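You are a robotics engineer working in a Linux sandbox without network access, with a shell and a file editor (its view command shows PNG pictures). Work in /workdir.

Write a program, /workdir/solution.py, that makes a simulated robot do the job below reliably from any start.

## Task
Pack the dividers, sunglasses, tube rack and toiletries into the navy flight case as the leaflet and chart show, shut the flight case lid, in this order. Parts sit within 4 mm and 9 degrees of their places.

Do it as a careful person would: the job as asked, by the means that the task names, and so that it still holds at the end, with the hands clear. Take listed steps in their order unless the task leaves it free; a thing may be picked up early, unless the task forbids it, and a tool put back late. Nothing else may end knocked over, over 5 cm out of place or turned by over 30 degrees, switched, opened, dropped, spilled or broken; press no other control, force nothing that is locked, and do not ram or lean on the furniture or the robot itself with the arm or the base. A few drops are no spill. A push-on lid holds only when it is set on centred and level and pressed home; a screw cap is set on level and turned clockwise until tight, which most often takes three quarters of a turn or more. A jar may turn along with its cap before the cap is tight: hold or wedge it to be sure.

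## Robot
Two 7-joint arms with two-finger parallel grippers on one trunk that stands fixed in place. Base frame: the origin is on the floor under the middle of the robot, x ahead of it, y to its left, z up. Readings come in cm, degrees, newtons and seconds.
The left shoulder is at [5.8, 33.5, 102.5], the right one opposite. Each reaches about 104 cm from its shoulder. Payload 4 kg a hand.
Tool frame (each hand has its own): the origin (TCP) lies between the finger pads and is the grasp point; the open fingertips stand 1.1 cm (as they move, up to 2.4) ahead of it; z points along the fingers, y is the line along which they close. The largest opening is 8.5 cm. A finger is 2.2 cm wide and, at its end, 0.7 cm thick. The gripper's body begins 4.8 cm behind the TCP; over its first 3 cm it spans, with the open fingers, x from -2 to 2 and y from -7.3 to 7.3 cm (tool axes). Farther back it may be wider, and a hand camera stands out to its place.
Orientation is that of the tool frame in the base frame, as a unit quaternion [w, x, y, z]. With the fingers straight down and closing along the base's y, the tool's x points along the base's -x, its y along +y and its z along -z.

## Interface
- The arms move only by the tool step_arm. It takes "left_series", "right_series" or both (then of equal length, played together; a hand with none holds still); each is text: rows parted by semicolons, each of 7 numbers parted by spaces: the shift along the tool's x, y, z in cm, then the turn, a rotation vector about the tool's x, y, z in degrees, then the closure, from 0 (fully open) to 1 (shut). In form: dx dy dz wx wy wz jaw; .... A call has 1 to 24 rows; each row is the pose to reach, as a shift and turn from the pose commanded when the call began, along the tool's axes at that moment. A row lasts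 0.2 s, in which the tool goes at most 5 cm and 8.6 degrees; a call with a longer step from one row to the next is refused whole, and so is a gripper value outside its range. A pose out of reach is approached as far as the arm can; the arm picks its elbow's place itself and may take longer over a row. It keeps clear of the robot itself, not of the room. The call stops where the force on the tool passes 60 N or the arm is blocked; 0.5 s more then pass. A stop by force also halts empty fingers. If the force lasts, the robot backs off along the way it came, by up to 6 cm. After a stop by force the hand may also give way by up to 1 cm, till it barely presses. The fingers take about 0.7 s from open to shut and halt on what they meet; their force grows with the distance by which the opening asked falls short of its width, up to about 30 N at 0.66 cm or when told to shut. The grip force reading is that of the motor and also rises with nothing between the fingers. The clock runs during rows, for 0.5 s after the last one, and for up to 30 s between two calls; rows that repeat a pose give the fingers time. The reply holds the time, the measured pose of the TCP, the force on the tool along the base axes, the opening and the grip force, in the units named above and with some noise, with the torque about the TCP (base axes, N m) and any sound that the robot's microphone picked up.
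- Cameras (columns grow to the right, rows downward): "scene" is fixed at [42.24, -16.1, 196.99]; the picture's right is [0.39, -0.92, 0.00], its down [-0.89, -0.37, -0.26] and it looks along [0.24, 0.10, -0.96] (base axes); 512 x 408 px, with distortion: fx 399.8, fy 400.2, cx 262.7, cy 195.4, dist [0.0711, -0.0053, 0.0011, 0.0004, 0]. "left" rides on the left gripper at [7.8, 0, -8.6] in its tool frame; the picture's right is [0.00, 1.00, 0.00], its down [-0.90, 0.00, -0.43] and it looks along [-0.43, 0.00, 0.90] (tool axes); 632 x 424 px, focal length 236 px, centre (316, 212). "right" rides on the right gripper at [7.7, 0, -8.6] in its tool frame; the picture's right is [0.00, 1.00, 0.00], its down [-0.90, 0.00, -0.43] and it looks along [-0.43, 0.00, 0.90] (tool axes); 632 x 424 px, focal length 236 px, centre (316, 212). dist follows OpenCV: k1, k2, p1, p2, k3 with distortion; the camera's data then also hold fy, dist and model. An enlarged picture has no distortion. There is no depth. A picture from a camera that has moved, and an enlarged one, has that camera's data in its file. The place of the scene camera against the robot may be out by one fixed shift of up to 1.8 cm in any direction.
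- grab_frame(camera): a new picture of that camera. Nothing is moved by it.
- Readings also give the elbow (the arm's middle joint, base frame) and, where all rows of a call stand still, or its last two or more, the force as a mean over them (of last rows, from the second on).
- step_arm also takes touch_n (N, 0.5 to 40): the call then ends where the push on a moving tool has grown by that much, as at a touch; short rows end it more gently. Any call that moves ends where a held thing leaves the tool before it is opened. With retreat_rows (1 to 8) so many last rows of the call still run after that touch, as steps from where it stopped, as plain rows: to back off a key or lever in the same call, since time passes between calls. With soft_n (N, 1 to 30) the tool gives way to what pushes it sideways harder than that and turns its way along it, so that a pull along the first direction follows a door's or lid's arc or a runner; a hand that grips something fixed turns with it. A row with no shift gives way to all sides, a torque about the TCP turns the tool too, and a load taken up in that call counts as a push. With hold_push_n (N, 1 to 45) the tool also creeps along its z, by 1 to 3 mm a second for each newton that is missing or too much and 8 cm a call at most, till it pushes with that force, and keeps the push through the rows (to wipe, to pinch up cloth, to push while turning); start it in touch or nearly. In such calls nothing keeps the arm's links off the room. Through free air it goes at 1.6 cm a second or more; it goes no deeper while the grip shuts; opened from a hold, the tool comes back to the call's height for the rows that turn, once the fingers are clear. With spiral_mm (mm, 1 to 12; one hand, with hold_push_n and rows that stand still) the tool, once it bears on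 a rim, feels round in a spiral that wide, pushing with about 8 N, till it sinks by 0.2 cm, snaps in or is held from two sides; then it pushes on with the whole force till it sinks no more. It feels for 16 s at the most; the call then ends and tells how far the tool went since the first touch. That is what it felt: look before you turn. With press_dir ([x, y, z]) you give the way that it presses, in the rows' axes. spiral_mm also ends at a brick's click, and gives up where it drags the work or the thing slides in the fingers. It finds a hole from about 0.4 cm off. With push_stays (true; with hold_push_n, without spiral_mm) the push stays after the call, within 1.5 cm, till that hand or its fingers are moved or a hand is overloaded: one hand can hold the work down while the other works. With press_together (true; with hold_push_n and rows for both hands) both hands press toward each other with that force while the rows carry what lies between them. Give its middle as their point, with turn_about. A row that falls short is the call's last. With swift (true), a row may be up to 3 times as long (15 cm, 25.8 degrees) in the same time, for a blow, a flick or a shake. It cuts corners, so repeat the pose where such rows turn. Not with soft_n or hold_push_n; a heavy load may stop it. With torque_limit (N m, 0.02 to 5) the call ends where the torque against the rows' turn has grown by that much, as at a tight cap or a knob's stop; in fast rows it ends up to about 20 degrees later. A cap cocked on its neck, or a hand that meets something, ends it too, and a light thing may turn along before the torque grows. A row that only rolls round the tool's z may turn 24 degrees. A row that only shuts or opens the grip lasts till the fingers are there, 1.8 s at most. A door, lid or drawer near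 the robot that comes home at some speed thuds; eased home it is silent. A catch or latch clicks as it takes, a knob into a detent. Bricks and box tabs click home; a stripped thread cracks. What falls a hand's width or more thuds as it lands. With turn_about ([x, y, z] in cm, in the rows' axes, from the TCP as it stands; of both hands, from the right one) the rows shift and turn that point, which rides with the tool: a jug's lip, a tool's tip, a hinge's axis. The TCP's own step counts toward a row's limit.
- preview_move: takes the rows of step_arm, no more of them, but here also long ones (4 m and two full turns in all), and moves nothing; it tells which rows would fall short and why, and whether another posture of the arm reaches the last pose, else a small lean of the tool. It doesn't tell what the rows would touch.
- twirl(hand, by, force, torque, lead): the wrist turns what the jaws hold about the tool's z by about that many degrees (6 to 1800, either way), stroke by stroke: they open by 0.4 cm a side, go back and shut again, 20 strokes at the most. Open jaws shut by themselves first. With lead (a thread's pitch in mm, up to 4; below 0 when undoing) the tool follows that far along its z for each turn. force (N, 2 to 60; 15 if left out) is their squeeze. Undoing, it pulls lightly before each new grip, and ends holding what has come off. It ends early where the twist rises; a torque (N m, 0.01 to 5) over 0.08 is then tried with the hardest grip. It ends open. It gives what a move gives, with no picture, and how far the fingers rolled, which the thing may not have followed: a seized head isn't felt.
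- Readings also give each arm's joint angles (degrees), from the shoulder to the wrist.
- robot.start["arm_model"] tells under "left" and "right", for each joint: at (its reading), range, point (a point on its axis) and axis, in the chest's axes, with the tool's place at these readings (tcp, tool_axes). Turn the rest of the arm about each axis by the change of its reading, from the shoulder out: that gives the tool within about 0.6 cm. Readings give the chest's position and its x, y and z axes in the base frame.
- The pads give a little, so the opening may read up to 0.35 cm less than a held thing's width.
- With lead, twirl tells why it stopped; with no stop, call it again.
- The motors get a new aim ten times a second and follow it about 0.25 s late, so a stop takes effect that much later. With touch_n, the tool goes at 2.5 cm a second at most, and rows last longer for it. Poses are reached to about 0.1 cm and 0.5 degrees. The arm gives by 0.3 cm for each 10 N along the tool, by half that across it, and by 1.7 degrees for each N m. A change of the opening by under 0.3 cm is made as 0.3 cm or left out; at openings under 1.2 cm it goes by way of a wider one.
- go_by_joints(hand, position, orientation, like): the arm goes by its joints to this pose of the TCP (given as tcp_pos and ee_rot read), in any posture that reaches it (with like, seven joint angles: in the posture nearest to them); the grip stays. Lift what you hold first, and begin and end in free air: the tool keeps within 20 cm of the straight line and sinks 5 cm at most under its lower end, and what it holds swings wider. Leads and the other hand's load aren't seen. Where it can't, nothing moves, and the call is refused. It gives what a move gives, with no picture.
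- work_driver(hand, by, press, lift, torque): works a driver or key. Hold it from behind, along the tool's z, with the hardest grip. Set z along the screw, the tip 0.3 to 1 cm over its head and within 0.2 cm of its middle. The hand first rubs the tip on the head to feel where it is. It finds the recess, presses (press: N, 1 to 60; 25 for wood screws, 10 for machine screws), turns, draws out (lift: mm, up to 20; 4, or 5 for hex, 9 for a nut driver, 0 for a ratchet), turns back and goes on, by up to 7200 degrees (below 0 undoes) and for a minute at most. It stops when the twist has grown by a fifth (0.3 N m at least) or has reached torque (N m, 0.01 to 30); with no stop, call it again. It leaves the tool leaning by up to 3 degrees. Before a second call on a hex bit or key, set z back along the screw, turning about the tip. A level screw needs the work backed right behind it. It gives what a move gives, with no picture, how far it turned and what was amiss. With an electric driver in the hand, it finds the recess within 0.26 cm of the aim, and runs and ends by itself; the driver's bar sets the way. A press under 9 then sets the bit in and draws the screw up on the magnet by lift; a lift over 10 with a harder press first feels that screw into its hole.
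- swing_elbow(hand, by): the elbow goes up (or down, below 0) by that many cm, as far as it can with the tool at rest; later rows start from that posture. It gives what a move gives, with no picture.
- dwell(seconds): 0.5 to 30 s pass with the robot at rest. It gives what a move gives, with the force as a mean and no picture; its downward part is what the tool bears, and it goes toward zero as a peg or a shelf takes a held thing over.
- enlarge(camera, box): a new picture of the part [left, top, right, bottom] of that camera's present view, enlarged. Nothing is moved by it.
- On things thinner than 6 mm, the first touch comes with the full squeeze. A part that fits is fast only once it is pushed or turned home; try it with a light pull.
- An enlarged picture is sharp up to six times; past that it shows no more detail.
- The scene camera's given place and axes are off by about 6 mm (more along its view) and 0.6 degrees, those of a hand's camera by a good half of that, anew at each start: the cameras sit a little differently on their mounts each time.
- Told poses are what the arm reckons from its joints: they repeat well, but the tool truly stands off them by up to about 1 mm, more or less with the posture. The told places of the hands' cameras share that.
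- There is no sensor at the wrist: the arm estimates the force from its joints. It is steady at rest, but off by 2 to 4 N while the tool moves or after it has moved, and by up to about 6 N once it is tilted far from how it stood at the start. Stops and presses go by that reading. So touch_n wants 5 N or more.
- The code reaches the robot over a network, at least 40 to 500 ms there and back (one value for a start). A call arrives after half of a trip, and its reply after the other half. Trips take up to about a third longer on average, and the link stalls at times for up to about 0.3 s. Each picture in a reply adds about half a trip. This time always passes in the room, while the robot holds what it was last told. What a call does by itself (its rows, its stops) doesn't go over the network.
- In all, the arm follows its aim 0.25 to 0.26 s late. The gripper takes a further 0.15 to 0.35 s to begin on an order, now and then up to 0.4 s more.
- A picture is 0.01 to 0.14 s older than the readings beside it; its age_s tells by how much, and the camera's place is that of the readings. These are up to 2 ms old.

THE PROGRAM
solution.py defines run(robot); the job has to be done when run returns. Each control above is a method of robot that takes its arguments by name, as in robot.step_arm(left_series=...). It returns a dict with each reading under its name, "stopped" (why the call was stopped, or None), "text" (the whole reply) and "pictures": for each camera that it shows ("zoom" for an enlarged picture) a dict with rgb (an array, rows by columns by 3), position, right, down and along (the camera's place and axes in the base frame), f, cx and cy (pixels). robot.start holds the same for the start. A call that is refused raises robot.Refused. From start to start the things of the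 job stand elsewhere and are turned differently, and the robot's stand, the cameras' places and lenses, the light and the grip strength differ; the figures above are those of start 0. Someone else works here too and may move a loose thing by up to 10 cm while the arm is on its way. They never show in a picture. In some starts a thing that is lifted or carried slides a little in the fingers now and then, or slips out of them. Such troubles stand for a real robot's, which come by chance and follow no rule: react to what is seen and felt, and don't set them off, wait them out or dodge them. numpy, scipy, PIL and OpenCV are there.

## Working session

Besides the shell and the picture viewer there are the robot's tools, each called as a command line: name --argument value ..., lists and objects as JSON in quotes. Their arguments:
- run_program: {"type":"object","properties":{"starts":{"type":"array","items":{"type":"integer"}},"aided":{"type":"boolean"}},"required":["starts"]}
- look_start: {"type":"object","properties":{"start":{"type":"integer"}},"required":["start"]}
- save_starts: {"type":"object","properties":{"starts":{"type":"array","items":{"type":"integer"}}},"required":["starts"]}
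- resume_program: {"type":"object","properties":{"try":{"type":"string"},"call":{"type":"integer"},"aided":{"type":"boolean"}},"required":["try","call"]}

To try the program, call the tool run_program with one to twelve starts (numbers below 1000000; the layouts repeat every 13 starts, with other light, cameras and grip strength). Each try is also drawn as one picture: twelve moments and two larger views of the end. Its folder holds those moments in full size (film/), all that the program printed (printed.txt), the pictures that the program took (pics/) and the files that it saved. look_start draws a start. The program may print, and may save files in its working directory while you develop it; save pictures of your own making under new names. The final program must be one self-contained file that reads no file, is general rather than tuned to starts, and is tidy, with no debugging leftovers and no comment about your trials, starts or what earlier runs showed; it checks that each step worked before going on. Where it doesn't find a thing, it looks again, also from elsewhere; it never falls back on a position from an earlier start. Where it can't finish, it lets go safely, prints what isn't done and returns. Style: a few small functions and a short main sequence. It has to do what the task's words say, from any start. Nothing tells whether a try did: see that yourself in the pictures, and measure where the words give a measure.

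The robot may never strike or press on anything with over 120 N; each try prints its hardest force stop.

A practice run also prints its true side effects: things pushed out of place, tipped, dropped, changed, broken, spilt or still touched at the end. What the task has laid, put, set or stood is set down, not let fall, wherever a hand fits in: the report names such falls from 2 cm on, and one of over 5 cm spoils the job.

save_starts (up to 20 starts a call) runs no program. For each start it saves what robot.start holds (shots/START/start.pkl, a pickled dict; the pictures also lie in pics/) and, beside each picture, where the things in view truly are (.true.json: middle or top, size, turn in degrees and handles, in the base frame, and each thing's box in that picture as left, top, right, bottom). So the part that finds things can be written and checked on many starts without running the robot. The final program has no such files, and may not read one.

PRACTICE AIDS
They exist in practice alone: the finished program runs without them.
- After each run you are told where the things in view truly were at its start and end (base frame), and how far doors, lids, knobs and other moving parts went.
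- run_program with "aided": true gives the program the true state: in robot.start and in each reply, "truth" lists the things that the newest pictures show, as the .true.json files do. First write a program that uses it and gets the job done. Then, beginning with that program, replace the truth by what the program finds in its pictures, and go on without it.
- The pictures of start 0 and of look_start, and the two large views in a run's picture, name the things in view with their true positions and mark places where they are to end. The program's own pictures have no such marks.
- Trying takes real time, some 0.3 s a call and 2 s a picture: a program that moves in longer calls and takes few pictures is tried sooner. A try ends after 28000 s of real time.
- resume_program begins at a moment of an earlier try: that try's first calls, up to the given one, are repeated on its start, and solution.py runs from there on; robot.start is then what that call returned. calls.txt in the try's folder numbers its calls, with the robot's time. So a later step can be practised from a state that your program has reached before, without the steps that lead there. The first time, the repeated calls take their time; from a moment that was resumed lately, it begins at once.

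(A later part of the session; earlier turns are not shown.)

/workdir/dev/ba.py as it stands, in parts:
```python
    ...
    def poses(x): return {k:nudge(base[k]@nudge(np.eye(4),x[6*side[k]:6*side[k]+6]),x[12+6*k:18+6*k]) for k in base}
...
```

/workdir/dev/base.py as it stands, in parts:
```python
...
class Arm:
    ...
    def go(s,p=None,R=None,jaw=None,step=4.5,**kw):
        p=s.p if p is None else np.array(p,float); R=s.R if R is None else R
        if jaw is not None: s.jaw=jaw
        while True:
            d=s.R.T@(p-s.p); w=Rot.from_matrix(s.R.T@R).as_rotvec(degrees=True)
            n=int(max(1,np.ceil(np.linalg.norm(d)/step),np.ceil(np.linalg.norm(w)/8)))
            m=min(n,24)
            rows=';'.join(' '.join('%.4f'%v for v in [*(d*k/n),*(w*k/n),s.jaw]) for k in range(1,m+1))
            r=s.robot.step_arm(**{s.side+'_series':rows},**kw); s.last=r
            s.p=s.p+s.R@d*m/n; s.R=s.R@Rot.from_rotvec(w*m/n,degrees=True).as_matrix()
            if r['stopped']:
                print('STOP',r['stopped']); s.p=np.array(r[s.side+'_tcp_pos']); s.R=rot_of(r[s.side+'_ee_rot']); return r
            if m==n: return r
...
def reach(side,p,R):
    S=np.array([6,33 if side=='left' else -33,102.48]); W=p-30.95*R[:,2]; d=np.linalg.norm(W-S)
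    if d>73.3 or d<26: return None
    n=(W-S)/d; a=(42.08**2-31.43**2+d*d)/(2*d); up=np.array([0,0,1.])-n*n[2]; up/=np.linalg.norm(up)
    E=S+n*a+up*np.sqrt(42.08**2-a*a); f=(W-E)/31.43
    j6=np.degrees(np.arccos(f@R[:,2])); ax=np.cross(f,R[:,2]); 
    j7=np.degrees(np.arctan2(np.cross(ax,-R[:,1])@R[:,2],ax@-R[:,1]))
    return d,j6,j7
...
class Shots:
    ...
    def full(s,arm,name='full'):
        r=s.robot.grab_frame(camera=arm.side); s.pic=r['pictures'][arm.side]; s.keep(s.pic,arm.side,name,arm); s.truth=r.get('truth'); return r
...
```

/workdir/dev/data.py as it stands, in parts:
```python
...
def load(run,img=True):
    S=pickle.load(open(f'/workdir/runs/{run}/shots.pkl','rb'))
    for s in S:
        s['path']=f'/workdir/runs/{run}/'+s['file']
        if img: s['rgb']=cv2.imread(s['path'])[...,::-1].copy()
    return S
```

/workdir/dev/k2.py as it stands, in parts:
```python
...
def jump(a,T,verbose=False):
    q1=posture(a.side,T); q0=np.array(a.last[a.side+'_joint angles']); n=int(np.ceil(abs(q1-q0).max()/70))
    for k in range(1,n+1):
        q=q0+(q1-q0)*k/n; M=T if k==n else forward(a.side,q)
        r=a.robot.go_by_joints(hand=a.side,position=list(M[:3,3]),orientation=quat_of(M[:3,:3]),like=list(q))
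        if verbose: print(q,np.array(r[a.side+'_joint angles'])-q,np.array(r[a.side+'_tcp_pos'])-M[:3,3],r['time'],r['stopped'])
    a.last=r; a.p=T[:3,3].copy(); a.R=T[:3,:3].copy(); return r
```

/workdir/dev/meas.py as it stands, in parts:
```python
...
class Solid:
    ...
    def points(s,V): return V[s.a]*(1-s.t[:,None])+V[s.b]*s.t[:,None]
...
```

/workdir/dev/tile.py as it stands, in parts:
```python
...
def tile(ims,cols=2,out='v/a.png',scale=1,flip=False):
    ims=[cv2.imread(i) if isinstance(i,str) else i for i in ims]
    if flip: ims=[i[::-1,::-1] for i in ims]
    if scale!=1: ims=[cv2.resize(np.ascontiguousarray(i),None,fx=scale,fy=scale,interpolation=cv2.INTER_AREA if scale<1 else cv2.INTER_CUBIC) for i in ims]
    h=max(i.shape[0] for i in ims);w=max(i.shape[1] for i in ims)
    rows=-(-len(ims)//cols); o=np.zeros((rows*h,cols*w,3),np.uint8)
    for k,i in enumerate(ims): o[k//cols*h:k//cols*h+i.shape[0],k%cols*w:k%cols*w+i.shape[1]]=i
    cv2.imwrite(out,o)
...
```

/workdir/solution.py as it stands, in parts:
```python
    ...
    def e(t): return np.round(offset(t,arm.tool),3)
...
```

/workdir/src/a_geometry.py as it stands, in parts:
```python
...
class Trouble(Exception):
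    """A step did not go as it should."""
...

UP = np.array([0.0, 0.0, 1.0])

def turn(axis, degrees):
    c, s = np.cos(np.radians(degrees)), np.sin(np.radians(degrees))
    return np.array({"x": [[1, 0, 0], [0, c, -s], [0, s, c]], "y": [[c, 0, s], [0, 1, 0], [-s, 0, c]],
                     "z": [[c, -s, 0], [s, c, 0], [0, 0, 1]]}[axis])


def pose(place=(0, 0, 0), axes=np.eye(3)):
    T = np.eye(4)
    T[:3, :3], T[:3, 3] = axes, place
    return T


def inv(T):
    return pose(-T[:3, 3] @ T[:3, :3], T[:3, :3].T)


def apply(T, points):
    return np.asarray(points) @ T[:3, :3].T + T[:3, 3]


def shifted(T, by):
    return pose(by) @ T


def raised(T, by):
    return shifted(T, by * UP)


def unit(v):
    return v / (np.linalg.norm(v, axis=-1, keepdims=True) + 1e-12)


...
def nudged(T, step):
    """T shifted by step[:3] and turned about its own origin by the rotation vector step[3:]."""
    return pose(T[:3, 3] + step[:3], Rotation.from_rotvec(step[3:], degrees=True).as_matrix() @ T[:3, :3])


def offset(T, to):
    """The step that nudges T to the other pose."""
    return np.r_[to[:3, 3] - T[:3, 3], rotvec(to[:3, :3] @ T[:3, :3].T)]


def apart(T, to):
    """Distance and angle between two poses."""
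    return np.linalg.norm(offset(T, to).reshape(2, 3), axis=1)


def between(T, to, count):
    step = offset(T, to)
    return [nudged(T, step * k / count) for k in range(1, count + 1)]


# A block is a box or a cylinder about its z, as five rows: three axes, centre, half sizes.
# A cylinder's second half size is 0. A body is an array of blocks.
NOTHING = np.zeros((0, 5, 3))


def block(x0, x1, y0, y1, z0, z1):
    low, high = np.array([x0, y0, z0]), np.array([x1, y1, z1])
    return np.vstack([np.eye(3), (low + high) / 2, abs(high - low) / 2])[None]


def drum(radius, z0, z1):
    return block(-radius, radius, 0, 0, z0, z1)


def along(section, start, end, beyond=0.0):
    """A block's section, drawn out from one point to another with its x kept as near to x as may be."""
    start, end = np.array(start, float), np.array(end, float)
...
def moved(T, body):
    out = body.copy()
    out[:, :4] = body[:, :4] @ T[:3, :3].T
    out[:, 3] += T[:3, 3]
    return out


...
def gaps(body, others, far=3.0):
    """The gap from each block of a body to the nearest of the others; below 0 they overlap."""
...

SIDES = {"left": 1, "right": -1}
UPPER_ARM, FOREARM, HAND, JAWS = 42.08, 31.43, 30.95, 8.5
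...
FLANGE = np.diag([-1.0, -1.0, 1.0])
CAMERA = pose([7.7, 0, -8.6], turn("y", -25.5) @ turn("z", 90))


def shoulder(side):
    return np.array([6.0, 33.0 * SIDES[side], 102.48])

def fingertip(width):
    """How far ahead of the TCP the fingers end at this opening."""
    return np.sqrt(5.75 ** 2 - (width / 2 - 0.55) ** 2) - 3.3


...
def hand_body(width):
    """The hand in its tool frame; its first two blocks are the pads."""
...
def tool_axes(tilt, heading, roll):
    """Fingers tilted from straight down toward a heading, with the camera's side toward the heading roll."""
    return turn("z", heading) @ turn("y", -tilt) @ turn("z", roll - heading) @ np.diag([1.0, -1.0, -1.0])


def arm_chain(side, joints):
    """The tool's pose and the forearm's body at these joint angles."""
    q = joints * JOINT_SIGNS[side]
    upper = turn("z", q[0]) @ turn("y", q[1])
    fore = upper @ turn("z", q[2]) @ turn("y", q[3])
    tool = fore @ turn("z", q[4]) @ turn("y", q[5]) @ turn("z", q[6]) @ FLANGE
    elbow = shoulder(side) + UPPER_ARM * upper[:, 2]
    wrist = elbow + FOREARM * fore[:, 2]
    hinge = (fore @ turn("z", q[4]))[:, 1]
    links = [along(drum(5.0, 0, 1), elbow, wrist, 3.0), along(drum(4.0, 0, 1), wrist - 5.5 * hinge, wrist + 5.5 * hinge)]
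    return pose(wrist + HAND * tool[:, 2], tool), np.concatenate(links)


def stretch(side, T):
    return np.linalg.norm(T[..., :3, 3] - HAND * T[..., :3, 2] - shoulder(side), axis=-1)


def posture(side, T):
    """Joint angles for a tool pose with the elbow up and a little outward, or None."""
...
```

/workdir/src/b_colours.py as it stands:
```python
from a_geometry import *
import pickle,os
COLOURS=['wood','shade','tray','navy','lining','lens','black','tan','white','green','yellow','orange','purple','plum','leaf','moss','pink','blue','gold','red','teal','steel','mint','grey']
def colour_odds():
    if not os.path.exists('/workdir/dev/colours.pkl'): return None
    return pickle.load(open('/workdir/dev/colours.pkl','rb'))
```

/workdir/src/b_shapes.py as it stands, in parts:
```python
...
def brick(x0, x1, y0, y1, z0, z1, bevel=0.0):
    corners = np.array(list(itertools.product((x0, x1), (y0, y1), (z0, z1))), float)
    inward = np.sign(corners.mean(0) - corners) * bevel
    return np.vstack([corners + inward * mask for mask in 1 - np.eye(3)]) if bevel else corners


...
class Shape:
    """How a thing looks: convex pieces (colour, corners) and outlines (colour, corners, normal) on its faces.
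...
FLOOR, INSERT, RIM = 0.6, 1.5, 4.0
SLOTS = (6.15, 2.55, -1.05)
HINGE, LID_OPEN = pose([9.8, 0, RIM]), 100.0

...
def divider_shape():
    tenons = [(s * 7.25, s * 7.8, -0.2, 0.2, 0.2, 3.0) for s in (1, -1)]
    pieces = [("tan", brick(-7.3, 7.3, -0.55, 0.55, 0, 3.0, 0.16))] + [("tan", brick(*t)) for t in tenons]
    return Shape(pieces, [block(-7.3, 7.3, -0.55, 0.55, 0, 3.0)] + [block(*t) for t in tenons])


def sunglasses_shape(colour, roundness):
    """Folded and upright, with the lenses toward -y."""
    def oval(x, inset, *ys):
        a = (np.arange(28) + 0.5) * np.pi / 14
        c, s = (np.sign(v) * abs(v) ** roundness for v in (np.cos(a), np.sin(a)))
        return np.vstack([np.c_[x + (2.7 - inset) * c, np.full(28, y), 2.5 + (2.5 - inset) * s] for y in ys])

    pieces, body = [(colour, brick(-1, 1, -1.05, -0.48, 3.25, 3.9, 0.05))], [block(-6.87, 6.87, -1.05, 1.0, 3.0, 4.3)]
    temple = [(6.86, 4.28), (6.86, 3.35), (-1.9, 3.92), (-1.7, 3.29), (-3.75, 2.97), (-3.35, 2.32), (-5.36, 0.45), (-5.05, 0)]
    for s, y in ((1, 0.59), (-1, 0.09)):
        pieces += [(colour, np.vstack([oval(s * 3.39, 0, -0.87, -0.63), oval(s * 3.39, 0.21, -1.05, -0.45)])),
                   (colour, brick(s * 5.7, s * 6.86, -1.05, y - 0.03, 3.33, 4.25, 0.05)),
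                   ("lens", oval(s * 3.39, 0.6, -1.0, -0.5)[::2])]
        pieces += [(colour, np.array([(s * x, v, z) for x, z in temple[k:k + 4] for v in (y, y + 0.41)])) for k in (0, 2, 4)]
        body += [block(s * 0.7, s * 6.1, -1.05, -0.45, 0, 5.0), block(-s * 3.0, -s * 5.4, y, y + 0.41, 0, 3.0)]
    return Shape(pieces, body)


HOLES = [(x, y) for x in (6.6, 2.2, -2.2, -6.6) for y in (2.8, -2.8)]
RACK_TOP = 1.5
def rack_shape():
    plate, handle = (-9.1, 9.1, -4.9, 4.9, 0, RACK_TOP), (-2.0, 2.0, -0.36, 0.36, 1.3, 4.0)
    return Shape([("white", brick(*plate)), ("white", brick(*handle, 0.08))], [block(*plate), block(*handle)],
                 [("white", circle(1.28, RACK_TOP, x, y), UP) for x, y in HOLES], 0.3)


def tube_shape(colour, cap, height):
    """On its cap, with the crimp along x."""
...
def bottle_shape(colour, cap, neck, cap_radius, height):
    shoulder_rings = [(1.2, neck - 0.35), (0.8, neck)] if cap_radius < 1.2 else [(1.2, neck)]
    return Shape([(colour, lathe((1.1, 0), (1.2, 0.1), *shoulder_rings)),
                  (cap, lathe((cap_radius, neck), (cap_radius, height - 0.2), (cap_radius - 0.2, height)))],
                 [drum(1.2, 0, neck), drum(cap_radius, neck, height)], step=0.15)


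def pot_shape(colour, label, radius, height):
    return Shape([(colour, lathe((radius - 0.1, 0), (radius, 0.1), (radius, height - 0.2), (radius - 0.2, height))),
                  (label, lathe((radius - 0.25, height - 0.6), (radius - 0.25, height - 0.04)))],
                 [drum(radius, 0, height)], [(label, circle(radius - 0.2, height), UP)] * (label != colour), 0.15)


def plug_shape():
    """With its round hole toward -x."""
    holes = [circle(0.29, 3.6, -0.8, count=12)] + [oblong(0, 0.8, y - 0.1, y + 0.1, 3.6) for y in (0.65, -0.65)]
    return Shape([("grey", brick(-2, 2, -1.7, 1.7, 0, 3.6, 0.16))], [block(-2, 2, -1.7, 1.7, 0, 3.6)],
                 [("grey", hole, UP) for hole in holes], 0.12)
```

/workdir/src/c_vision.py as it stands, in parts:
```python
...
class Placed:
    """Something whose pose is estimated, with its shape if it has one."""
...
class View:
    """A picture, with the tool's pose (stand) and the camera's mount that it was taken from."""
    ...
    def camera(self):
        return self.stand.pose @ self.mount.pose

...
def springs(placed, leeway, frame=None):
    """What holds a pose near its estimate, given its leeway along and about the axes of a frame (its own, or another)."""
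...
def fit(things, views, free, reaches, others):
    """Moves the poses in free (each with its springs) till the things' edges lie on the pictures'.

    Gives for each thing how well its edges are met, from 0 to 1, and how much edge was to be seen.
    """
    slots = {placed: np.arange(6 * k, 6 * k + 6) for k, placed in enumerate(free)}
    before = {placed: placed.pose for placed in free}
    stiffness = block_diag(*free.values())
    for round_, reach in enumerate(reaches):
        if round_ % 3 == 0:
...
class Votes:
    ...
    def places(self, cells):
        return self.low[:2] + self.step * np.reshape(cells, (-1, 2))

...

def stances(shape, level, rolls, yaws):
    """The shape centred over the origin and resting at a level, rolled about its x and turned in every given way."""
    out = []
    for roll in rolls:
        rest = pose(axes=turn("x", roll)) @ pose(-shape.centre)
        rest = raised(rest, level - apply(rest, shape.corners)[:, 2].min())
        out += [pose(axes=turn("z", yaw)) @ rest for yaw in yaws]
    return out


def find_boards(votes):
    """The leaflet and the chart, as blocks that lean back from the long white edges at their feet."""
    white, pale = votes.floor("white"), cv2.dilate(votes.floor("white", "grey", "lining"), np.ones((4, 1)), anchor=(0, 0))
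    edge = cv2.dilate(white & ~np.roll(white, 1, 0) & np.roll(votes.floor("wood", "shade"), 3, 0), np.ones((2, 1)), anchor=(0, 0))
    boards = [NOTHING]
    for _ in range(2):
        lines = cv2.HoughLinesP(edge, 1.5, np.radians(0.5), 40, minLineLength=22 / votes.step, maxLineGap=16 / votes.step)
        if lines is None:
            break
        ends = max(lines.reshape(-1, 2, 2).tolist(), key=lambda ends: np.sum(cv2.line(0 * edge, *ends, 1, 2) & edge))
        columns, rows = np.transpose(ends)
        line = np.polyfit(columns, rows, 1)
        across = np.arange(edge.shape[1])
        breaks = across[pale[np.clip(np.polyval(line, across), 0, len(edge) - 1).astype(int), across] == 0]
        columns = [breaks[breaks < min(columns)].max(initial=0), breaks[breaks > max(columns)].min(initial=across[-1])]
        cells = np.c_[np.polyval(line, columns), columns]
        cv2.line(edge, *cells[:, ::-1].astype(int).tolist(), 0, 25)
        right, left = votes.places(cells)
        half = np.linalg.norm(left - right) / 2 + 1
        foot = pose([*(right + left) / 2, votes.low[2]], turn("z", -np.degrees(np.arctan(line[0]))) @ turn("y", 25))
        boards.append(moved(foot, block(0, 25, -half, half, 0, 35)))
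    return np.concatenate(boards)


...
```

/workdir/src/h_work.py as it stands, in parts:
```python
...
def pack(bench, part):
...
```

```bash
cd /workdir; cp -r src src_old4; cd src
python - <<'E'
import re
s=open('b_shapes.py').read()
old=s[s.index('    pieces, body = [(colour, brick(-1, 1, -1.05'):s.index('    return Shape(pieces, body)\n\n\nHOLES')]
new='''    pieces, body = [(colour, brick(-1, 1, -1.05, -0.48, 3.25, 3.9, 0.05))], [block(-6.87, 6.87, -1.05, 1.0, 3.3, 4.3)]
    temple = [(6.86, 4.28), (6.86, 3.35), (-1.9, 3.92), (-1.7, 3.29), (-3.75, 2.97), (-3.35, 2.32), (-5.36, 0.45), (-5.05, 0)]
    for s, y in ((1, 0.59), (-1, 0.09)):
        pieces += [(colour, np.vstack([oval(s * 3.39, 0, -0.87, -0.63), oval(s * 3.39, 0.21, -1.05, -0.45)])),
                   (colour, brick(s * 5.7, s * 6.86, -1.05, y - 0.03, 3.33, 4.25, 0.05)),
                   ("lens", oval(s * 3.39, 0.6, -1.0, -0.5)[::2])]
        pieces += [(colour, np.array([(s * x, v, z) for x, z in temple[k:k + 4] for v in (y, y + 0.41)])) for k in (0, 2, 4)]
        bends = [(-s * x, y + 0.2, z) for x, z in ((1.8, 3.6), (3.55, 2.65), (5.2, 0.22))]
        body += [block(s * 0.7, s * 6.1, -1.05, -0.45, 0, 5.0)] + [along(block(-0.3, 0.3, -0.2, 0.2, 0, 1), a, b) for a, b in zip(bends, bends[1:])]
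'''
s=s.replace(old,new)
s=s.replace('HINGE, LID_OPEN = pose([9.8, 0, RIM]), 100.0','HINGE, LID_OPEN, LID_AJAR = pose([9.8, 0, RIM]), 100.0, 56.0')
open('b_shapes.py','w').write(s)
s=open('c_vision.py').read()
old=s[s.index('def stances(shape'):s.index('def find_boards')]
s=s.replace(old,'')
open('c_vision.py','w').write(s)
s=open('a_geometry.py').read()
s=s.replace('''def between(T, to, count):
    step = offset(T, to)
    return [nudged(T, step * k / count) for k in range(1, count + 1)]
''','''def between(T, to, count):
    step = offset(T, to)
    return [nudged(T, step * k / count) for k in range(1, count + 1)]


def turned(T, point, axes):
    """T turned about a point of its own frame."""
    return T @ pose(point - axes @ point, axes)


def cheapest(candidates, examine, bound=NEVER):
    """Of candidates (least cost, item) the cheapest, where examine(item) gives (further cost, result)."""
    best = None
    for cost, item in sorted((candidate for candidate in candidates if candidate[0] < bound), key=lambda candidate: candidate[0]):
        if cost >= bound - 0.02:
            break
        further, result = examine(item)
        if cost + further < bound:
            bound, best = cost + further, result
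    return (NEVER if best is None else bound), best
''')
s=s.replace('UP = np.array([0.0, 0.0, 1.0])','UP, NEVER = np.array([0.0, 0.0, 1.0]), float("inf")')
s=s.replace('SIDES = {"left": 1, "right": -1}','SIDES, OTHER = {"left": 1, "right": -1}, {"left": "right", "right": "left"}')
s=s.replace('''turn("z", 90))


def shoulder''','''turn("z", 90))
FOCAL, FIELD = 236.0, np.array([632.0, 424.0])


def shoulder''')
s+='''

def clearance(side, tool, width, obstacles, load=NOTHING):
    """The least gap between the obstacles and the hand with its forearm and load; -9 out of reach."""
    joints = posture(side, tool)
    if joints is None:
        return -9.0
    body = moved(tool, np.concatenate([hand_body(round(width, 1)), load]))
    return min(gaps(body, obstacles).min(), gaps(arm_chain(side, joints)[1], obstacles).min() - 0.7)


def lifted(side, tool, by):
    """The tool raised, and drawn in toward the shoulder as far as its reach demands."""
    tool = raised(tool, by)
    inward = unit((shoulder(side) - tool[:3, 3]) * [1, 1, 0])
    while stretch(side, tool) > 72.8:
        tool = shifted(tool, 0.25 * inward)
    return tool


def backed(tool, by):
    return tool @ pose(-by * UP)
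'''
open('a_geometry.py','w').write(s)
open('b_colours.py','a').write('''def note(*a): print(*[np.round(x,2) if isinstance(x,(np.ndarray,float,np.floating)) else x for x in a],flush=True)
def ang(T): z=T[:3,2]; return 't%d h%d r%d'%(np.degrees(np.arccos(-z[2].clip(-1,1))),np.degrees(np.arctan2(z[1],z[0])),np.degrees(np.arctan2(T[1,0],T[0,0])))
HOOK={}
def DEBUG(*a): return HOOK['debug'](*a) if HOOK else ''
''')
E
cat > d_parts.py <<'E'
from c_vision import *
# ---------------------------------------------------------------- the things to pack

# For each kind of part: how deep it goes into its holder, and how well its edges must be met to count as seen.
ENTRY = {"divider": 3.4, "sunglasses": 3.4, "rack": 3.4, "tube": 1.5, "bottle": 1.5, "plug": 0.9, "pot": 0.9}
WELL_SEEN = {"divider": 0.44, "sunglasses": 0.48, "rack": 0.6, "tube": 0.35, "bottle": 0.45, "plug": 0.38, "pot": 0.33}
COARSE, FINE = (0.7, 0.5, 0.3, 0.3, 0.2, 0.1), (0.25, 0.2, 0.15, 0.1, 0.1, 0.06)
LOOSE, FLAT = [1, 1, 0.3, 3, 3, 10], [2, 2, 2, 0.01, 0.01, 8]


class Part(Placed):
    """A thing to pack. Its place is given in its holder, the case or the rack; turns about its z by twin look alike."""

    def __init__(self, name, kind, shape, place, yaw=0.0, twin=360, holder="case"):
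        super().__init__(None, shape)
        self.name, self.kind, self.twin, self.holder = name, kind, twin, holder
        self.place = pose(place, turn("z", yaw))
        self.twins = np.array([pose(axes=turn("z", yaw)) for yaw in range(0, 360, twin or 12)])
        self.long = kind in ("divider", "sunglasses", "rack")

    def error(self, T):
        """By what distance and angle the part is off a pose, but for turns that look alike."""
        angle = min(apart(self.pose, twin)[1] for twin in T @ self.twins)
        if not self.twin:
            angle = np.degrees(np.arccos(np.clip(self.pose[:3, 2] @ T[:3, 2], -1, 1)))
        return np.array([np.linalg.norm(apply(self.pose, self.shape.centre) - apply(T, self.shape.centre)), angle])

    def stances(self, level, upset):
        """How it may rest over the origin: as laid out (upset 0), fallen over (1), or aslant and on top of things (2)."""
        rolls = range(0, 360, 30) if upset == 2 else [0, 60, 90, 120, 180, 240, 270, 300] if self.kind == "sunglasses" else [0, 90, 180, 270] if upset else [0]
        pitches = [0, 20, -20] if upset == 2 else [0, 90, -90] if upset and self.kind == "plug" else [0]
        rises = np.arange(0.1, 5.5, 0.7) if upset == 2 else (0.1, 0.65)
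        out = []
        for roll, pitch in itertools.product(rolls, pitches):
            rest = pose(axes=turn("y", pitch) @ turn("x", roll)) @ pose(-self.shape.centre)
            low = apply(rest, self.shape.corners)[:, 2].min()
            yaws = np.arange(0, 360 if roll or pitch else self.twin or 1, min(40 / self.shape.radius, 15))
            out += [pose((level + rise - low) * UP, turn("z", yaw)) @ rest for yaw in yaws for rise in rises]
        return out


def packing_list():
    """The parts in the leaflet's order, with their places as the chart shows them."""
    divider = divider_shape()
    parts = [Part("divider", "divider", divider, (x, 5.2, FLOOR), -90, 180) for x in SLOTS]
    parts += [Part(f"{colour} sunglasses", "sunglasses", sunglasses_shape(colour, roundness), (x, 5.2, FLOOR), -90)
              for colour, roundness, x in (("white", 0.8, 7.95), ("green", 0.98, 4.35), ("yellow", 0.665, 0.75))]
    parts.append(Part("tube rack", "rack", rack_shape(), (0, -8.1, FLOOR), 0, 180))
    tubes = {"sun cream": ("orange", "white", 8.7), "night cream": ("purple", "plum", 8.1),
             "foot cream": ("leaf", "moss", 8.7), "face wash": ("pink", "white", 8.1)}
    bottles = {"hand gel": ("blue", "white", 5.8, 0.9, 7.4), "perfume": ("black", "gold", 4.5, 1.2, 7.2),
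               "lip balm": ("red", "red", 3.5, 1.2, 6.4), "eye drops": ("white", "teal", 4.12, 0.78, 6.0)}
    parts += [Part(name, "tube", tube_shape(*look), (*hole, 0), 90, 180, "rack") for (name, look), hole in zip(tubes.items(), HOLES)]
    parts += [Part(name, "bottle", bottle_shape(*look), (*hole, 0), 0, 0, "rack") for (name, look), hole in zip(bottles.items(), HOLES[4:])]
    return parts + [Part("plug", "plug", plug_shape(), (-6.1, 0, FLOOR)),
                    Part("earplug pot", "pot", pot_shape("yellow", "yellow", 1.6, 3.0), (-6.1, 5.2, FLOOR), 0, 0),
                    Part("mint tin", "pot", pot_shape("steel", "mint", 2.0, 2.6), (-6.1, 10.4, FLOOR), 0, 0)]


def bodies(things):
    return np.concatenate([NOTHING] + [thing.body for thing in things if thing.pose is not None])


def best_fits(shape, matches, views, others, leeway, count, spread=1.0, frame=None):
    """Fits the shape to the edges from each of the best distinct matches; gives (quality, pose), best first."""
    def fitted(T, reaches):
        thing = Placed(T, shape)
        return fit([thing], views, springs(thing, leeway, frame), reaches, others)[thing][0], thing.pose

    def alike(T, other):
        return np.linalg.norm(apply(T, shape.centre) - apply(other, shape.centre)) < 1.5 * spread and apart(T, other)[1] < 25 * spread

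    def distinct(ranked, most):
        kept = []
        for score, T in ranked:
            if len(kept) < most and score >= 0.35 * ranked[0][0] and not any(alike(T, other) for other in kept):
                kept.append(T)
        return kept

    rough = sorted((fitted(T, COARSE[:3]) for T in distinct(matches, count)), key=lambda result: -result[0])
    return sorted((fitted(T, COARSE) for T in distinct(rough, 5)), key=lambda result: -result[0])
E
cat > e_arm.py <<'E'
from d_parts import *
# ---------------------------------------------------------------- the arms


class Arm:
    """One arm with its camera. Its load is the part that it holds, and hold is that part's pose in the tool frame."""

    def __init__(self, robot, side, readings):
        self.robot, self.side, self.readings = robot, side, readings
        self.mount, self.aim = Placed(CAMERA), self.tool
        self.opening, self.load, self.hold = JAWS, None, None

    def read(self, name):
        return np.array(self.readings[f"{self.side}_{name}"], float)

    @property
    def tool(self):
        return pose(self.read("tcp_pos"), Rotation.from_quat(np.roll(self.read("ee_rot"), -1)).as_matrix())

    @property
    def width(self):
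        return round(float(np.clip(self.read("width"), 0, JAWS)), 1)

    @property
    def cargo(self):
        """The load's body in the tool frame."""
        return moved(self.hold, self.load.shape.body) if self.load else NOTHING

    @property
    def body(self):
        return np.concatenate([moved(self.tool, hand_body(self.width)), arm_chain(self.side, self.read("joint angles"))[1]])

    def drive(self, target, control, **arguments):
        """One call that is to end at a pose; tells whether it ran to its end, and minds the load."""
        self.readings.update(getattr(self.robot, control)(**arguments))
        stop = self.readings["stopped"] or ""
        note('   stop',stop[:110]) if stop else 0
        self.aim = self.tool if stop or (apart(self.tool, target) > [0.6, 3]).any() else between(target, self.tool, 4)[0]
        if self.load and ("left the tool" in stop or self.width < 0.15):
            part, self.load, part.pose = self.load, None, None
            raise Trouble(f"the {part.name} slipped out of the fingers")
        return not stop

    def play(self, poses, **options):
        """Goes through these poses; tells whether nothing stopped it."""
        for first in range(0, len(poses), 24):
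            some = poses[first:first + 24]
            steps = [offset(np.eye(4), inv(self.aim) @ T) for T in some]
            rows = ";".join(" ".join(f"{value:.3f}" for value in (*step, 1 - self.opening / JAWS)) for step in steps)
            if not self.drive(some[-1], "step_arm", **{f"{self.side}_series": rows}, **options):
                return False
        return True

    def move(self, target, stride=1.5, **options):
        """Goes straight to a pose; tells whether nothing stopped it."""
        count = int(max(apart(self.aim, target) / [stride, min(3 * stride, 6)])) + 1
        return self.play(between(self.aim, target, count), **options)

    def feel(self, target, stride=0.4):
        """Goes gently to a pose or till it touches, making sure of a touch; gives the way that is left."""
        if not self.move(target, stride, touch_n=6) and apart(self.tool, target)[0] > 0.6:
            self.move(nudged(self.aim, np.r_[0.4 * unit(self.aim[:3, 3] - target[:3, 3]), 0, 0, 0]))
            self.move(target, min(stride, 0.2), touch_n=8)
        return apart(self.tool, target)[0]

    def set_jaws(self, opening):
        self.opening = float(np.clip(opening, 0, JAWS))
        self.play([self.aim])

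    def swing(self, start, end):
        """The tool's poses and the forearm's bodies while the joints go from one posture to another."""
        count = 2 + int(abs(np.subtract(end, start)) @ [1.2, 1.2, 1, 1, 0.7, 0.7, 0.5] / 3)
        return [arm_chain(self.side, joints) for joints in np.linspace(start, end, count)]

    def route(self, target, obstacles, waypoints):
        """The postures that lead to a tool pose by a short way that is well clear of the obstacles."""
        start, end, body = self.read("joint angles"), posture(self.side, target), np.concatenate([hand_body(self.width), self.cargo])
        if end is None:
            raise Trouble(f"the {self.side} arm cannot reach there")

        def gap(tool, forearm):
            return gaps(np.concatenate([moved(tool, body), forearm]), obstacles).min()

        @lru_cache(None)
        def risk(a, b):
            total = 0.0
            for tool, forearm in self.swing(a, b):
                wanted = min(1.5, *(room - 0.3 * abs(room) - 0.05 + apart(tool, T) @ [0.08, 0.015] for T, room in ends))
                have = gap(tool, forearm)
                if have < min(wanted, 0.2):
                    return NEVER
                total += 300 * max(wanted - have, 0) ** 2
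            return total

        ends = [(chain[0], gap(*chain)) for chain in (arm_chain(self.side, start), arm_chain(self.side, end))]
        firsts, lasts = ([lifted(self.side, T, 5), lifted(self.side, T, 12), backed(T, 10), shifted(T, (-12, 0, 4)), shifted(T, (-5, 0, 9))]
                         for T in (self.tool, target))
        choices = [[None] + [posture(self.side, T) for T in poses] for poses in (firsts, waypoints, lasts)]
        routes = {tuple(tuple(q) for q in (start, *vias, end) if q is not None) for vias in itertools.product(*choices)}
        cost, route = cheapest([((abs(np.diff(route, axis=0)).max(1) + 25).sum(), route) for route in routes],
                               lambda route: (sum(map(risk, route, route[1:])), route))
        note('   route',cost,len(route or ()),[round(float(e[1]),2) for e in ends]) if cost>600 else 0
        if route is None:
            raise Trouble(f"the {self.side} arm finds no clear way")
        return np.array(route)

    def travel(self, target, obstacles, waypoints):
        """Goes by the joints to a tool pose in free air."""
        route = self.route(target, obstacles, waypoints)
        legs = [q for a, b in zip(route, route[1:]) for q in np.linspace(a, b, 2 + int(abs(b - a).max() / 60))[1:]]
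        for joints in legs:
            T = target if joints is legs[-1] else arm_chain(self.side, joints)[0]
            orientation = np.roll(Rotation.from_matrix(T[:3, :3]).as_quat(), 1).tolist()
            try:
                ran = self.drive(T, "go_by_joints", hand=self.side, position=T[:3, 3].tolist(), orientation=orientation, like=joints.tolist())
            except self.robot.Refused:
                note('   refused',self.read("joint angles"),joints)
                ran = self.play([tool for tool, _ in self.swing(self.read("joint angles"), joints)])
            if not ran:
                raise Trouble(f"the {self.side} arm was stopped on its way")

    def pictures(self, boxes, others):
        """Views of these parts of the camera's field, all from one stand."""
        stand, hands = Placed(self.tool), np.concatenate([self.body[:12], others])
        shots = [self.robot.enlarge(camera=self.side, box=[float(edge) for edge in box])["pictures"]["zoom"] for box in boxes]
        return [View(shot, stand, self.mount, hands) for shot in shots]

    def frame(self, points):
        """The part of the camera's field that holds these points."""
        local = apply(inv(self.tool @ self.mount.pose), points)
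        pixels = np.clip(local[:, :2] / np.maximum(local[:, 2:], 1) * FOCAL + FIELD / 2, 0, FIELD)
        half = FIELD / 2 * np.clip(((np.ptp(pixels, axis=0) + 16) / FIELD).max(), 1 / 6, 1)
        middle = np.clip((pixels.min(0) + pixels.max(0)) / 2, half, FIELD - half)
        return np.r_[middle - half, middle + half]
E
sed -i 's/            part, self.load, part.pose = self.load, None, None/            part, self.load = self.load, None\n            part.pose = None/' e_arm.py
cat > f_plan.py <<'E'
from e_arm import *
# ---------------------------------------------------------------- planning

STAND_OFF, DETOUR, PASSING = 7.0, 4.0, 11.0
TILTS = [s * tilt for tilt in (8, 16, 25, 35, 45, 55, 65, 75, 90, 110, 135, 160) for s in (1, -1)] + [0, 180]
MEETINGS = np.array([pose((58, y, 98), turn("z", yaw) @ turn("x", roll) @ turn("z", spin))
                     for y in (0, 12, -12) for yaw in range(0, 360, 30) for roll in range(0, 360, 30) for spin in (0, 90)])


class Grip:
    """A way to hold a part: the tool's pose in the part's frame, the width there, and how poor a hold it is.

    A grip may be askew to the part's faces; square is the one that comes of it if the part turns to suit the pads.
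    """

    def __init__(self, tool, width, cost=0.0, square=None):
        self.tool, self.width, self.cost, self.square = tool, width, cost, square or self


def grip_spots(part):
    """(cost, middle of the pads' contact, turn of a hand that comes from above and closes along y, width, most lean, most twist)"""
    top, plain, sideways = part.shape.corners[:, 2].max(), np.eye(3), turn("z", 90)
    front, behind = turn("x", 90), turn("x", -90)
    if part.kind == "divider":
        return ([(cost, (x, 0, z), plain, 1.1, 36, 0) for cost, x, z in ((0, 0, 2.0), (0.8, 3, 2.4), (0.8, -3, 2.4))]
                + [(1, (x, y, 1.5), axes, 3.0, 12, 24) for x in (0, 4, -4) for y, axes in ((-0.5, front), (0.5, behind))])
    if part.kind == "sunglasses":
        return ([(0.3 * abs(x), (x, -0.025, z), plain, 2.05, 24, 0) for x, z in ((0, 3.8), (3.2, 3.8), (-3.2, 3.2))]
                + [(1, (x, y, 1.2), plain, width, 12, 0) for x, y, width in ((-4.2, -0.025, 2.05), (4.2, -0.275, 1.55))]
                + [(1, (x, y, 2.5), axes, 5.0, 12, 24) for x in (3.39, -3.39) for y, axes in ((-0.5, front), (0.0, behind))]
                + [(y + 0.4 * s, (s * 4.38, y, 1.43), behind @ turn("z", s * 55.6), 0.55, 6, 0) for s in (1, -1) for y in (0.8, 1.1, 1.3)])
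    if part.kind == "rack":
        return [(0, (0, 0, 3.0), plain, 0.72, 0, 0), (0.4, (0, 0, 3.5), plain, 0.72, 0, 0), (2, (0, 0, 3.2), sideways, 4.0, 0, 0)]
    if part.kind == "tube":
        return [(0, (0, 0, top - 1.6), plain, 1.2, 0, 30), (1.0, (0, 0, top - 3.6), sideways, 2.9, 0, 0), (2.5, (0, 0, 1.2), sideways, 2.4, 0, 0)]
    if part.kind == "bottle":
        radius, neck = part.shape.body[1, 4, 0], 2 * part.shape.body[0, 4, 2]
        heights = [(0, top - 1.2, 1.2)] if radius == 1.2 else [(0, neck - 1.3, 1.2), (0.5, top - 0.6, radius)]
        return [(cost, (0, 0, z), plain, 2 * radius, 0, 0) for cost, z, radius in heights + [(2.5, 1.3, 1.2)]]
    x, y = 2 * part.shape.corners[:, :2].max(0)
    return [(cost, (0, 0, z), axes, width, 0, 0) for cost, z in ((0, top - 0.7), (0.3, top - 0.2), (0.9, top + 0.2), (2, 0.7))
            for axes, width in [(plain, y)] + [(sideways, x)] * (part.kind == "plug")]


@lru_cache(None)
def grips(part):
    """All the grips on a part: each spot with the hand tilted about its closing line, and somewhat askew."""
    out = []
    for cost, point, axes, width, lean, twist in grip_spots(part):
        skews = [(abs(a) / (8 if lean > 12 else 4) + abs(b) / 14, axes @ turn("z", b) @ turn("x", a))
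                 for a in range(-lean, lean + 1, 6) for b in range(-twist, twist + 1, max(twist // 2, 1)) if a or b]
        for tilt, roll in itertools.product(TILTS, (0, 180) if part.twin == 360 else (0,)):
            hand = pose(axes=tool_axes(tilt, 0, roll)) @ pose((0.9 - fingertip(width)) * UP)
            square = Grip(pose(point, axes) @ hand, width, cost)
            out += [square] + [Grip(pose(point, skew) @ hand, width, cost + extra, square) for extra, skew in skews]
    return out


def eases(part):
    """(cost, pose against its place) in which a part may be let go: it may lean a little, or be just short."""
    leans = {"divider": (2, -2), "sunglasses": (3, -3, 6, -6)}.get(part.kind, ())
    shorts = {"sunglasses": (0.4, 0.8, 1.2), "plug": (0.3, 0.6), "pot": (0.3, 0.6)}.get(part.kind, ())
    return [(2 * bool(lean) + abs(lean) / 2 + 1.5 * short, raised(turned(np.eye(4), UP, turn("x", lean)), short))
            for lean in (0, *leans) for short in (0, *shorts)]


def strain(side, tools):
    """How awkward tool poses are for an arm."""
    tilt, length = np.degrees(np.arccos(np.clip(-tools[..., 2, 2], -1, 1))), stretch(side, tools)
    return np.where((length < 73.0) & (tilt < 105), (tilt / 50) ** 2 + 0.4 * np.maximum(length - 71, 0), NEVER)


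def pick_cost(side, grip, tool, own, obstacles):
    """(cost, (tool pose, opening)) for the way in along the fingers and the first lift."""
    gap = min(clearance(side, tool, grip.width, obstacles), 1.2)
    if gap < 0.1 or posture(side, lifted(side, tool, 3)) is None or clearance(side, backed(tool, STAND_OFF), grip.width + 0.9, obstacles) < 0.3:
        return NEVER, None
    options = []
    for opening in {round(min(grip.width + extra, JAWS), 1) for extra in (0.9, 1.5, 2.3, 3.5)}:
        hands = np.concatenate([moved(backed(tool, back), hand_body(opening)) for back in (0, 2, 4.5, STAND_OFF)])
        play = gaps(hands, own).min()
        options.append((min(gaps(hands, obstacles).min(), play + 0.3 * (play > 0.1), gap) + 0.05 * min(play, 1) - 0.01 * opening, opening))
    gap, opening = max(options)
    return (2.5 * (1.2 - gap) ** 2 if gap > 0.1 else NEVER), (tool, opening)


def put_cost(side, grip, tool, obstacles, entry):
    """(cost, tool pose) for the way down from the height of entry, and out again with the jaws eased."""
    opening = grip.width + 0.5
    gap = clearance(side, tool, opening, obstacles)
    if gap > -0.4:
        gap = min(gap, clearance(side, raised(tool, entry + 0.4), opening, obstacles), clearance(side, lifted(side, tool, entry + 3), opening, obstacles))
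    return (4 * max(0.7 - gap, 0) ** 2 if gap > -0.4 else NEVER), tool


class Planner:
    """Works out how the hands can bring a part from where it is to a goal or, without a goal, to a free spot.

    A place is "here", "goal" or the number of a stage: an upright pose on the bare table, to take the part afresh.
    """

    def __init__(self, part, goal, obstacles, spots):
        self.part, self.obstacles, self.grips = part, obstacles, grips(part)
        self.held = [grip if part.kind == "sunglasses" else grip.square for grip in self.grips]
        stages = [pose(spot, turn("z", yaw)) for spot in spots for yaw in range(0, part.twin or 1, 45)]
        self.places, self.stages = {"here": part.pose, "goal": goal, **dict(enumerate(stages))}, len(stages)
        self.least, self.take, self.put, self.carry, self.pass_on = map(lru_cache(None), (self.least, self.take, self.put, self.carry, self.pass_on))

    def options(self, side, some, at):
        """Costs and tool poses for some grips on the part at a place: a row for each way in which it may be there."""
        costs, ways = zip(*(eases(self.part) if at == "goal" else [(0.0, np.eye(4))]))
        if self.places[at] is None:
            return np.full((1, len(some)), NEVER), [[None]]
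        tools = (self.places[at] @ self.part.twins[:, None] @ np.array(ways)).reshape(-1, 1, 4, 4) @ np.array([grip.tool for grip in some])
        return np.tile(costs, len(self.part.twins))[:, None] + strain(side, tools), tools

    def least(self, side, at, taking):
        """For each grip, the least that it can cost at a place."""
        return self.options(side, self.grips if taking else self.held, at)[0].min(0)

    def take(self, side, grip, at):
        """(cost, (tool pose, opening)) for taking the part."""
        costs, tools = self.options(side, [grip], at)
        own = moved(self.places[at], self.part.shape.body)
        return cheapest(zip(costs[:, 0], tools), lambda tool: pick_cost(side, grip, tool[0], own, self.obstacles[side]))

    def put(self, side, grip, at):
        """(cost, tool pose) for setting the part down."""
        costs, tools = self.options(side, [grip], at)
        entry = ENTRY[self.part.kind] if at == "goal" else 0.5
        return cheapest(zip(costs[:, 0], tools), lambda tool: put_cost(side, grip, tool[0], self.obstacles[side], entry))

    def carry(self, start, end):
        """(cost, (side, grip)) for bringing the part from one place to another in a single hold."""
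        def examine(item):
            side, grip, held, least = item
            if self.put(side, held, end)[0] == NEVER if end == "goal" else self.take(side, grip, start)[0] == NEVER:
                return NEVER, None
            return self.take(side, grip, start)[0] + self.put(side, held, end)[0] - least, (side, grip)

        return cheapest([(grip.cost + least, (side, grip, held, least)) for side in SIDES for grip, held, least
                         in zip(self.grips, self.held, self.least(side, start, True) + self.least(side, end, False))], examine, 16)

    def stage(self, first_leg):
        """(cost, stage) for going by way of the table, where first_leg(stage) is the cost of getting there."""
        best = NEVER, None
        for at in range(self.stages):
            cost = first_leg(at) + DETOUR
            if cost < best[0]:
                best = min(best, (cost + (0 if self.places["goal"] is None else self.carry(at, "goal")[0]), at), key=lambda option: option[0])
            if best[0] < DETOUR + 4 + 0.4 * at:
                break
        return best

    def deliver(self, side, grip):
        """(cost, where to set the part down) from a hold."""
        direct = self.put(side, grip, "goal")[0], "goal"
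        return direct if direct[0] < DETOUR + 2 else min(direct, self.stage(lambda at: self.put(side, grip, at)[0]), key=lambda option: option[0])

    def pass_on(self, side, grip):
        """(cost, (the other hand's grip, the part's pose in the air)) for passing the part to the other hand."""
        other, giver = OTHER[side], moved(grip.tool, hand_body(round(min(grip.width + 1.0, JAWS), 1)))

        def meet(T, taken):
            if clearance(side, T @ grip.tool, grip.width, self.obstacles[side]) < 2:
                return NEVER, None
            obstacles = np.concatenate([self.obstacles[None], arm_chain(side, posture(side, T @ grip.tool))[1]])
            return (0 if min(clearance(other, backed(T @ taken.tool, back), JAWS, obstacles) for back in (0, STAND_OFF)) > 2 else NEVER), T

        def examine(item):
            taken, least = item
            gap = min(gaps(moved(backed(taken.tool, back), hand_body(round(taken.width + 2.0, 1))), giver).min() for back in (0, 3, STAND_OFF))
            if gap < 0.4:
                return NEVER, None
            cost, meeting = cheapest(zip(strain(side, MEETINGS @ grip.tool) + strain(other, MEETINGS @ taken.tool), MEETINGS), lambda T: meet(T, taken))
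            return (NEVER, None) if meeting is None else (max(2.5 - gap, 0) + 0.3 * cost + self.deliver(other, taken)[0] - least, (taken, meeting))

        takers = [Grip(twin @ one.tool, one.width, one.cost) for twin in self.part.twins[::len(self.part.twins) // 7 + 1]
                  for one in self.grips if one.square is one and one.tool[2, 2] < -0.5]
        least = np.minimum(self.options(other, takers, "goal")[0].min(0), DETOUR)
        return cheapest([(taken.cost + cost, (taken, cost)) for taken, cost in zip(takers, least)], examine, 14)

    def first_hold(self):
        """The hand and the grip to begin with, or None."""
        def by_other_hand(item):
            side, grip, least = item
            cost = self.take(side, grip, "here")[0] - least
            return (cost if cost == NEVER or self.pass_on(side, grip.square)[1] else NEVER), (side, grip)

        cost, hold = self.carry("here", "goal")
        if cost > DETOUR + 4:
            staged, at = self.stage(lambda at: self.carry("here", at)[0])
            cost, hold = (staged, self.carry("here", at)[1]) if staged < cost else (cost, hold)
        takes = [(PASSING + grip.cost + least, (side, grip, least)) for side in SIDES for grip, least in zip(self.grips, self.least(side, "here", True))]
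        return cheapest(takes, by_other_hand, cost)[1] or hold
E
```

```text
(no output)
```

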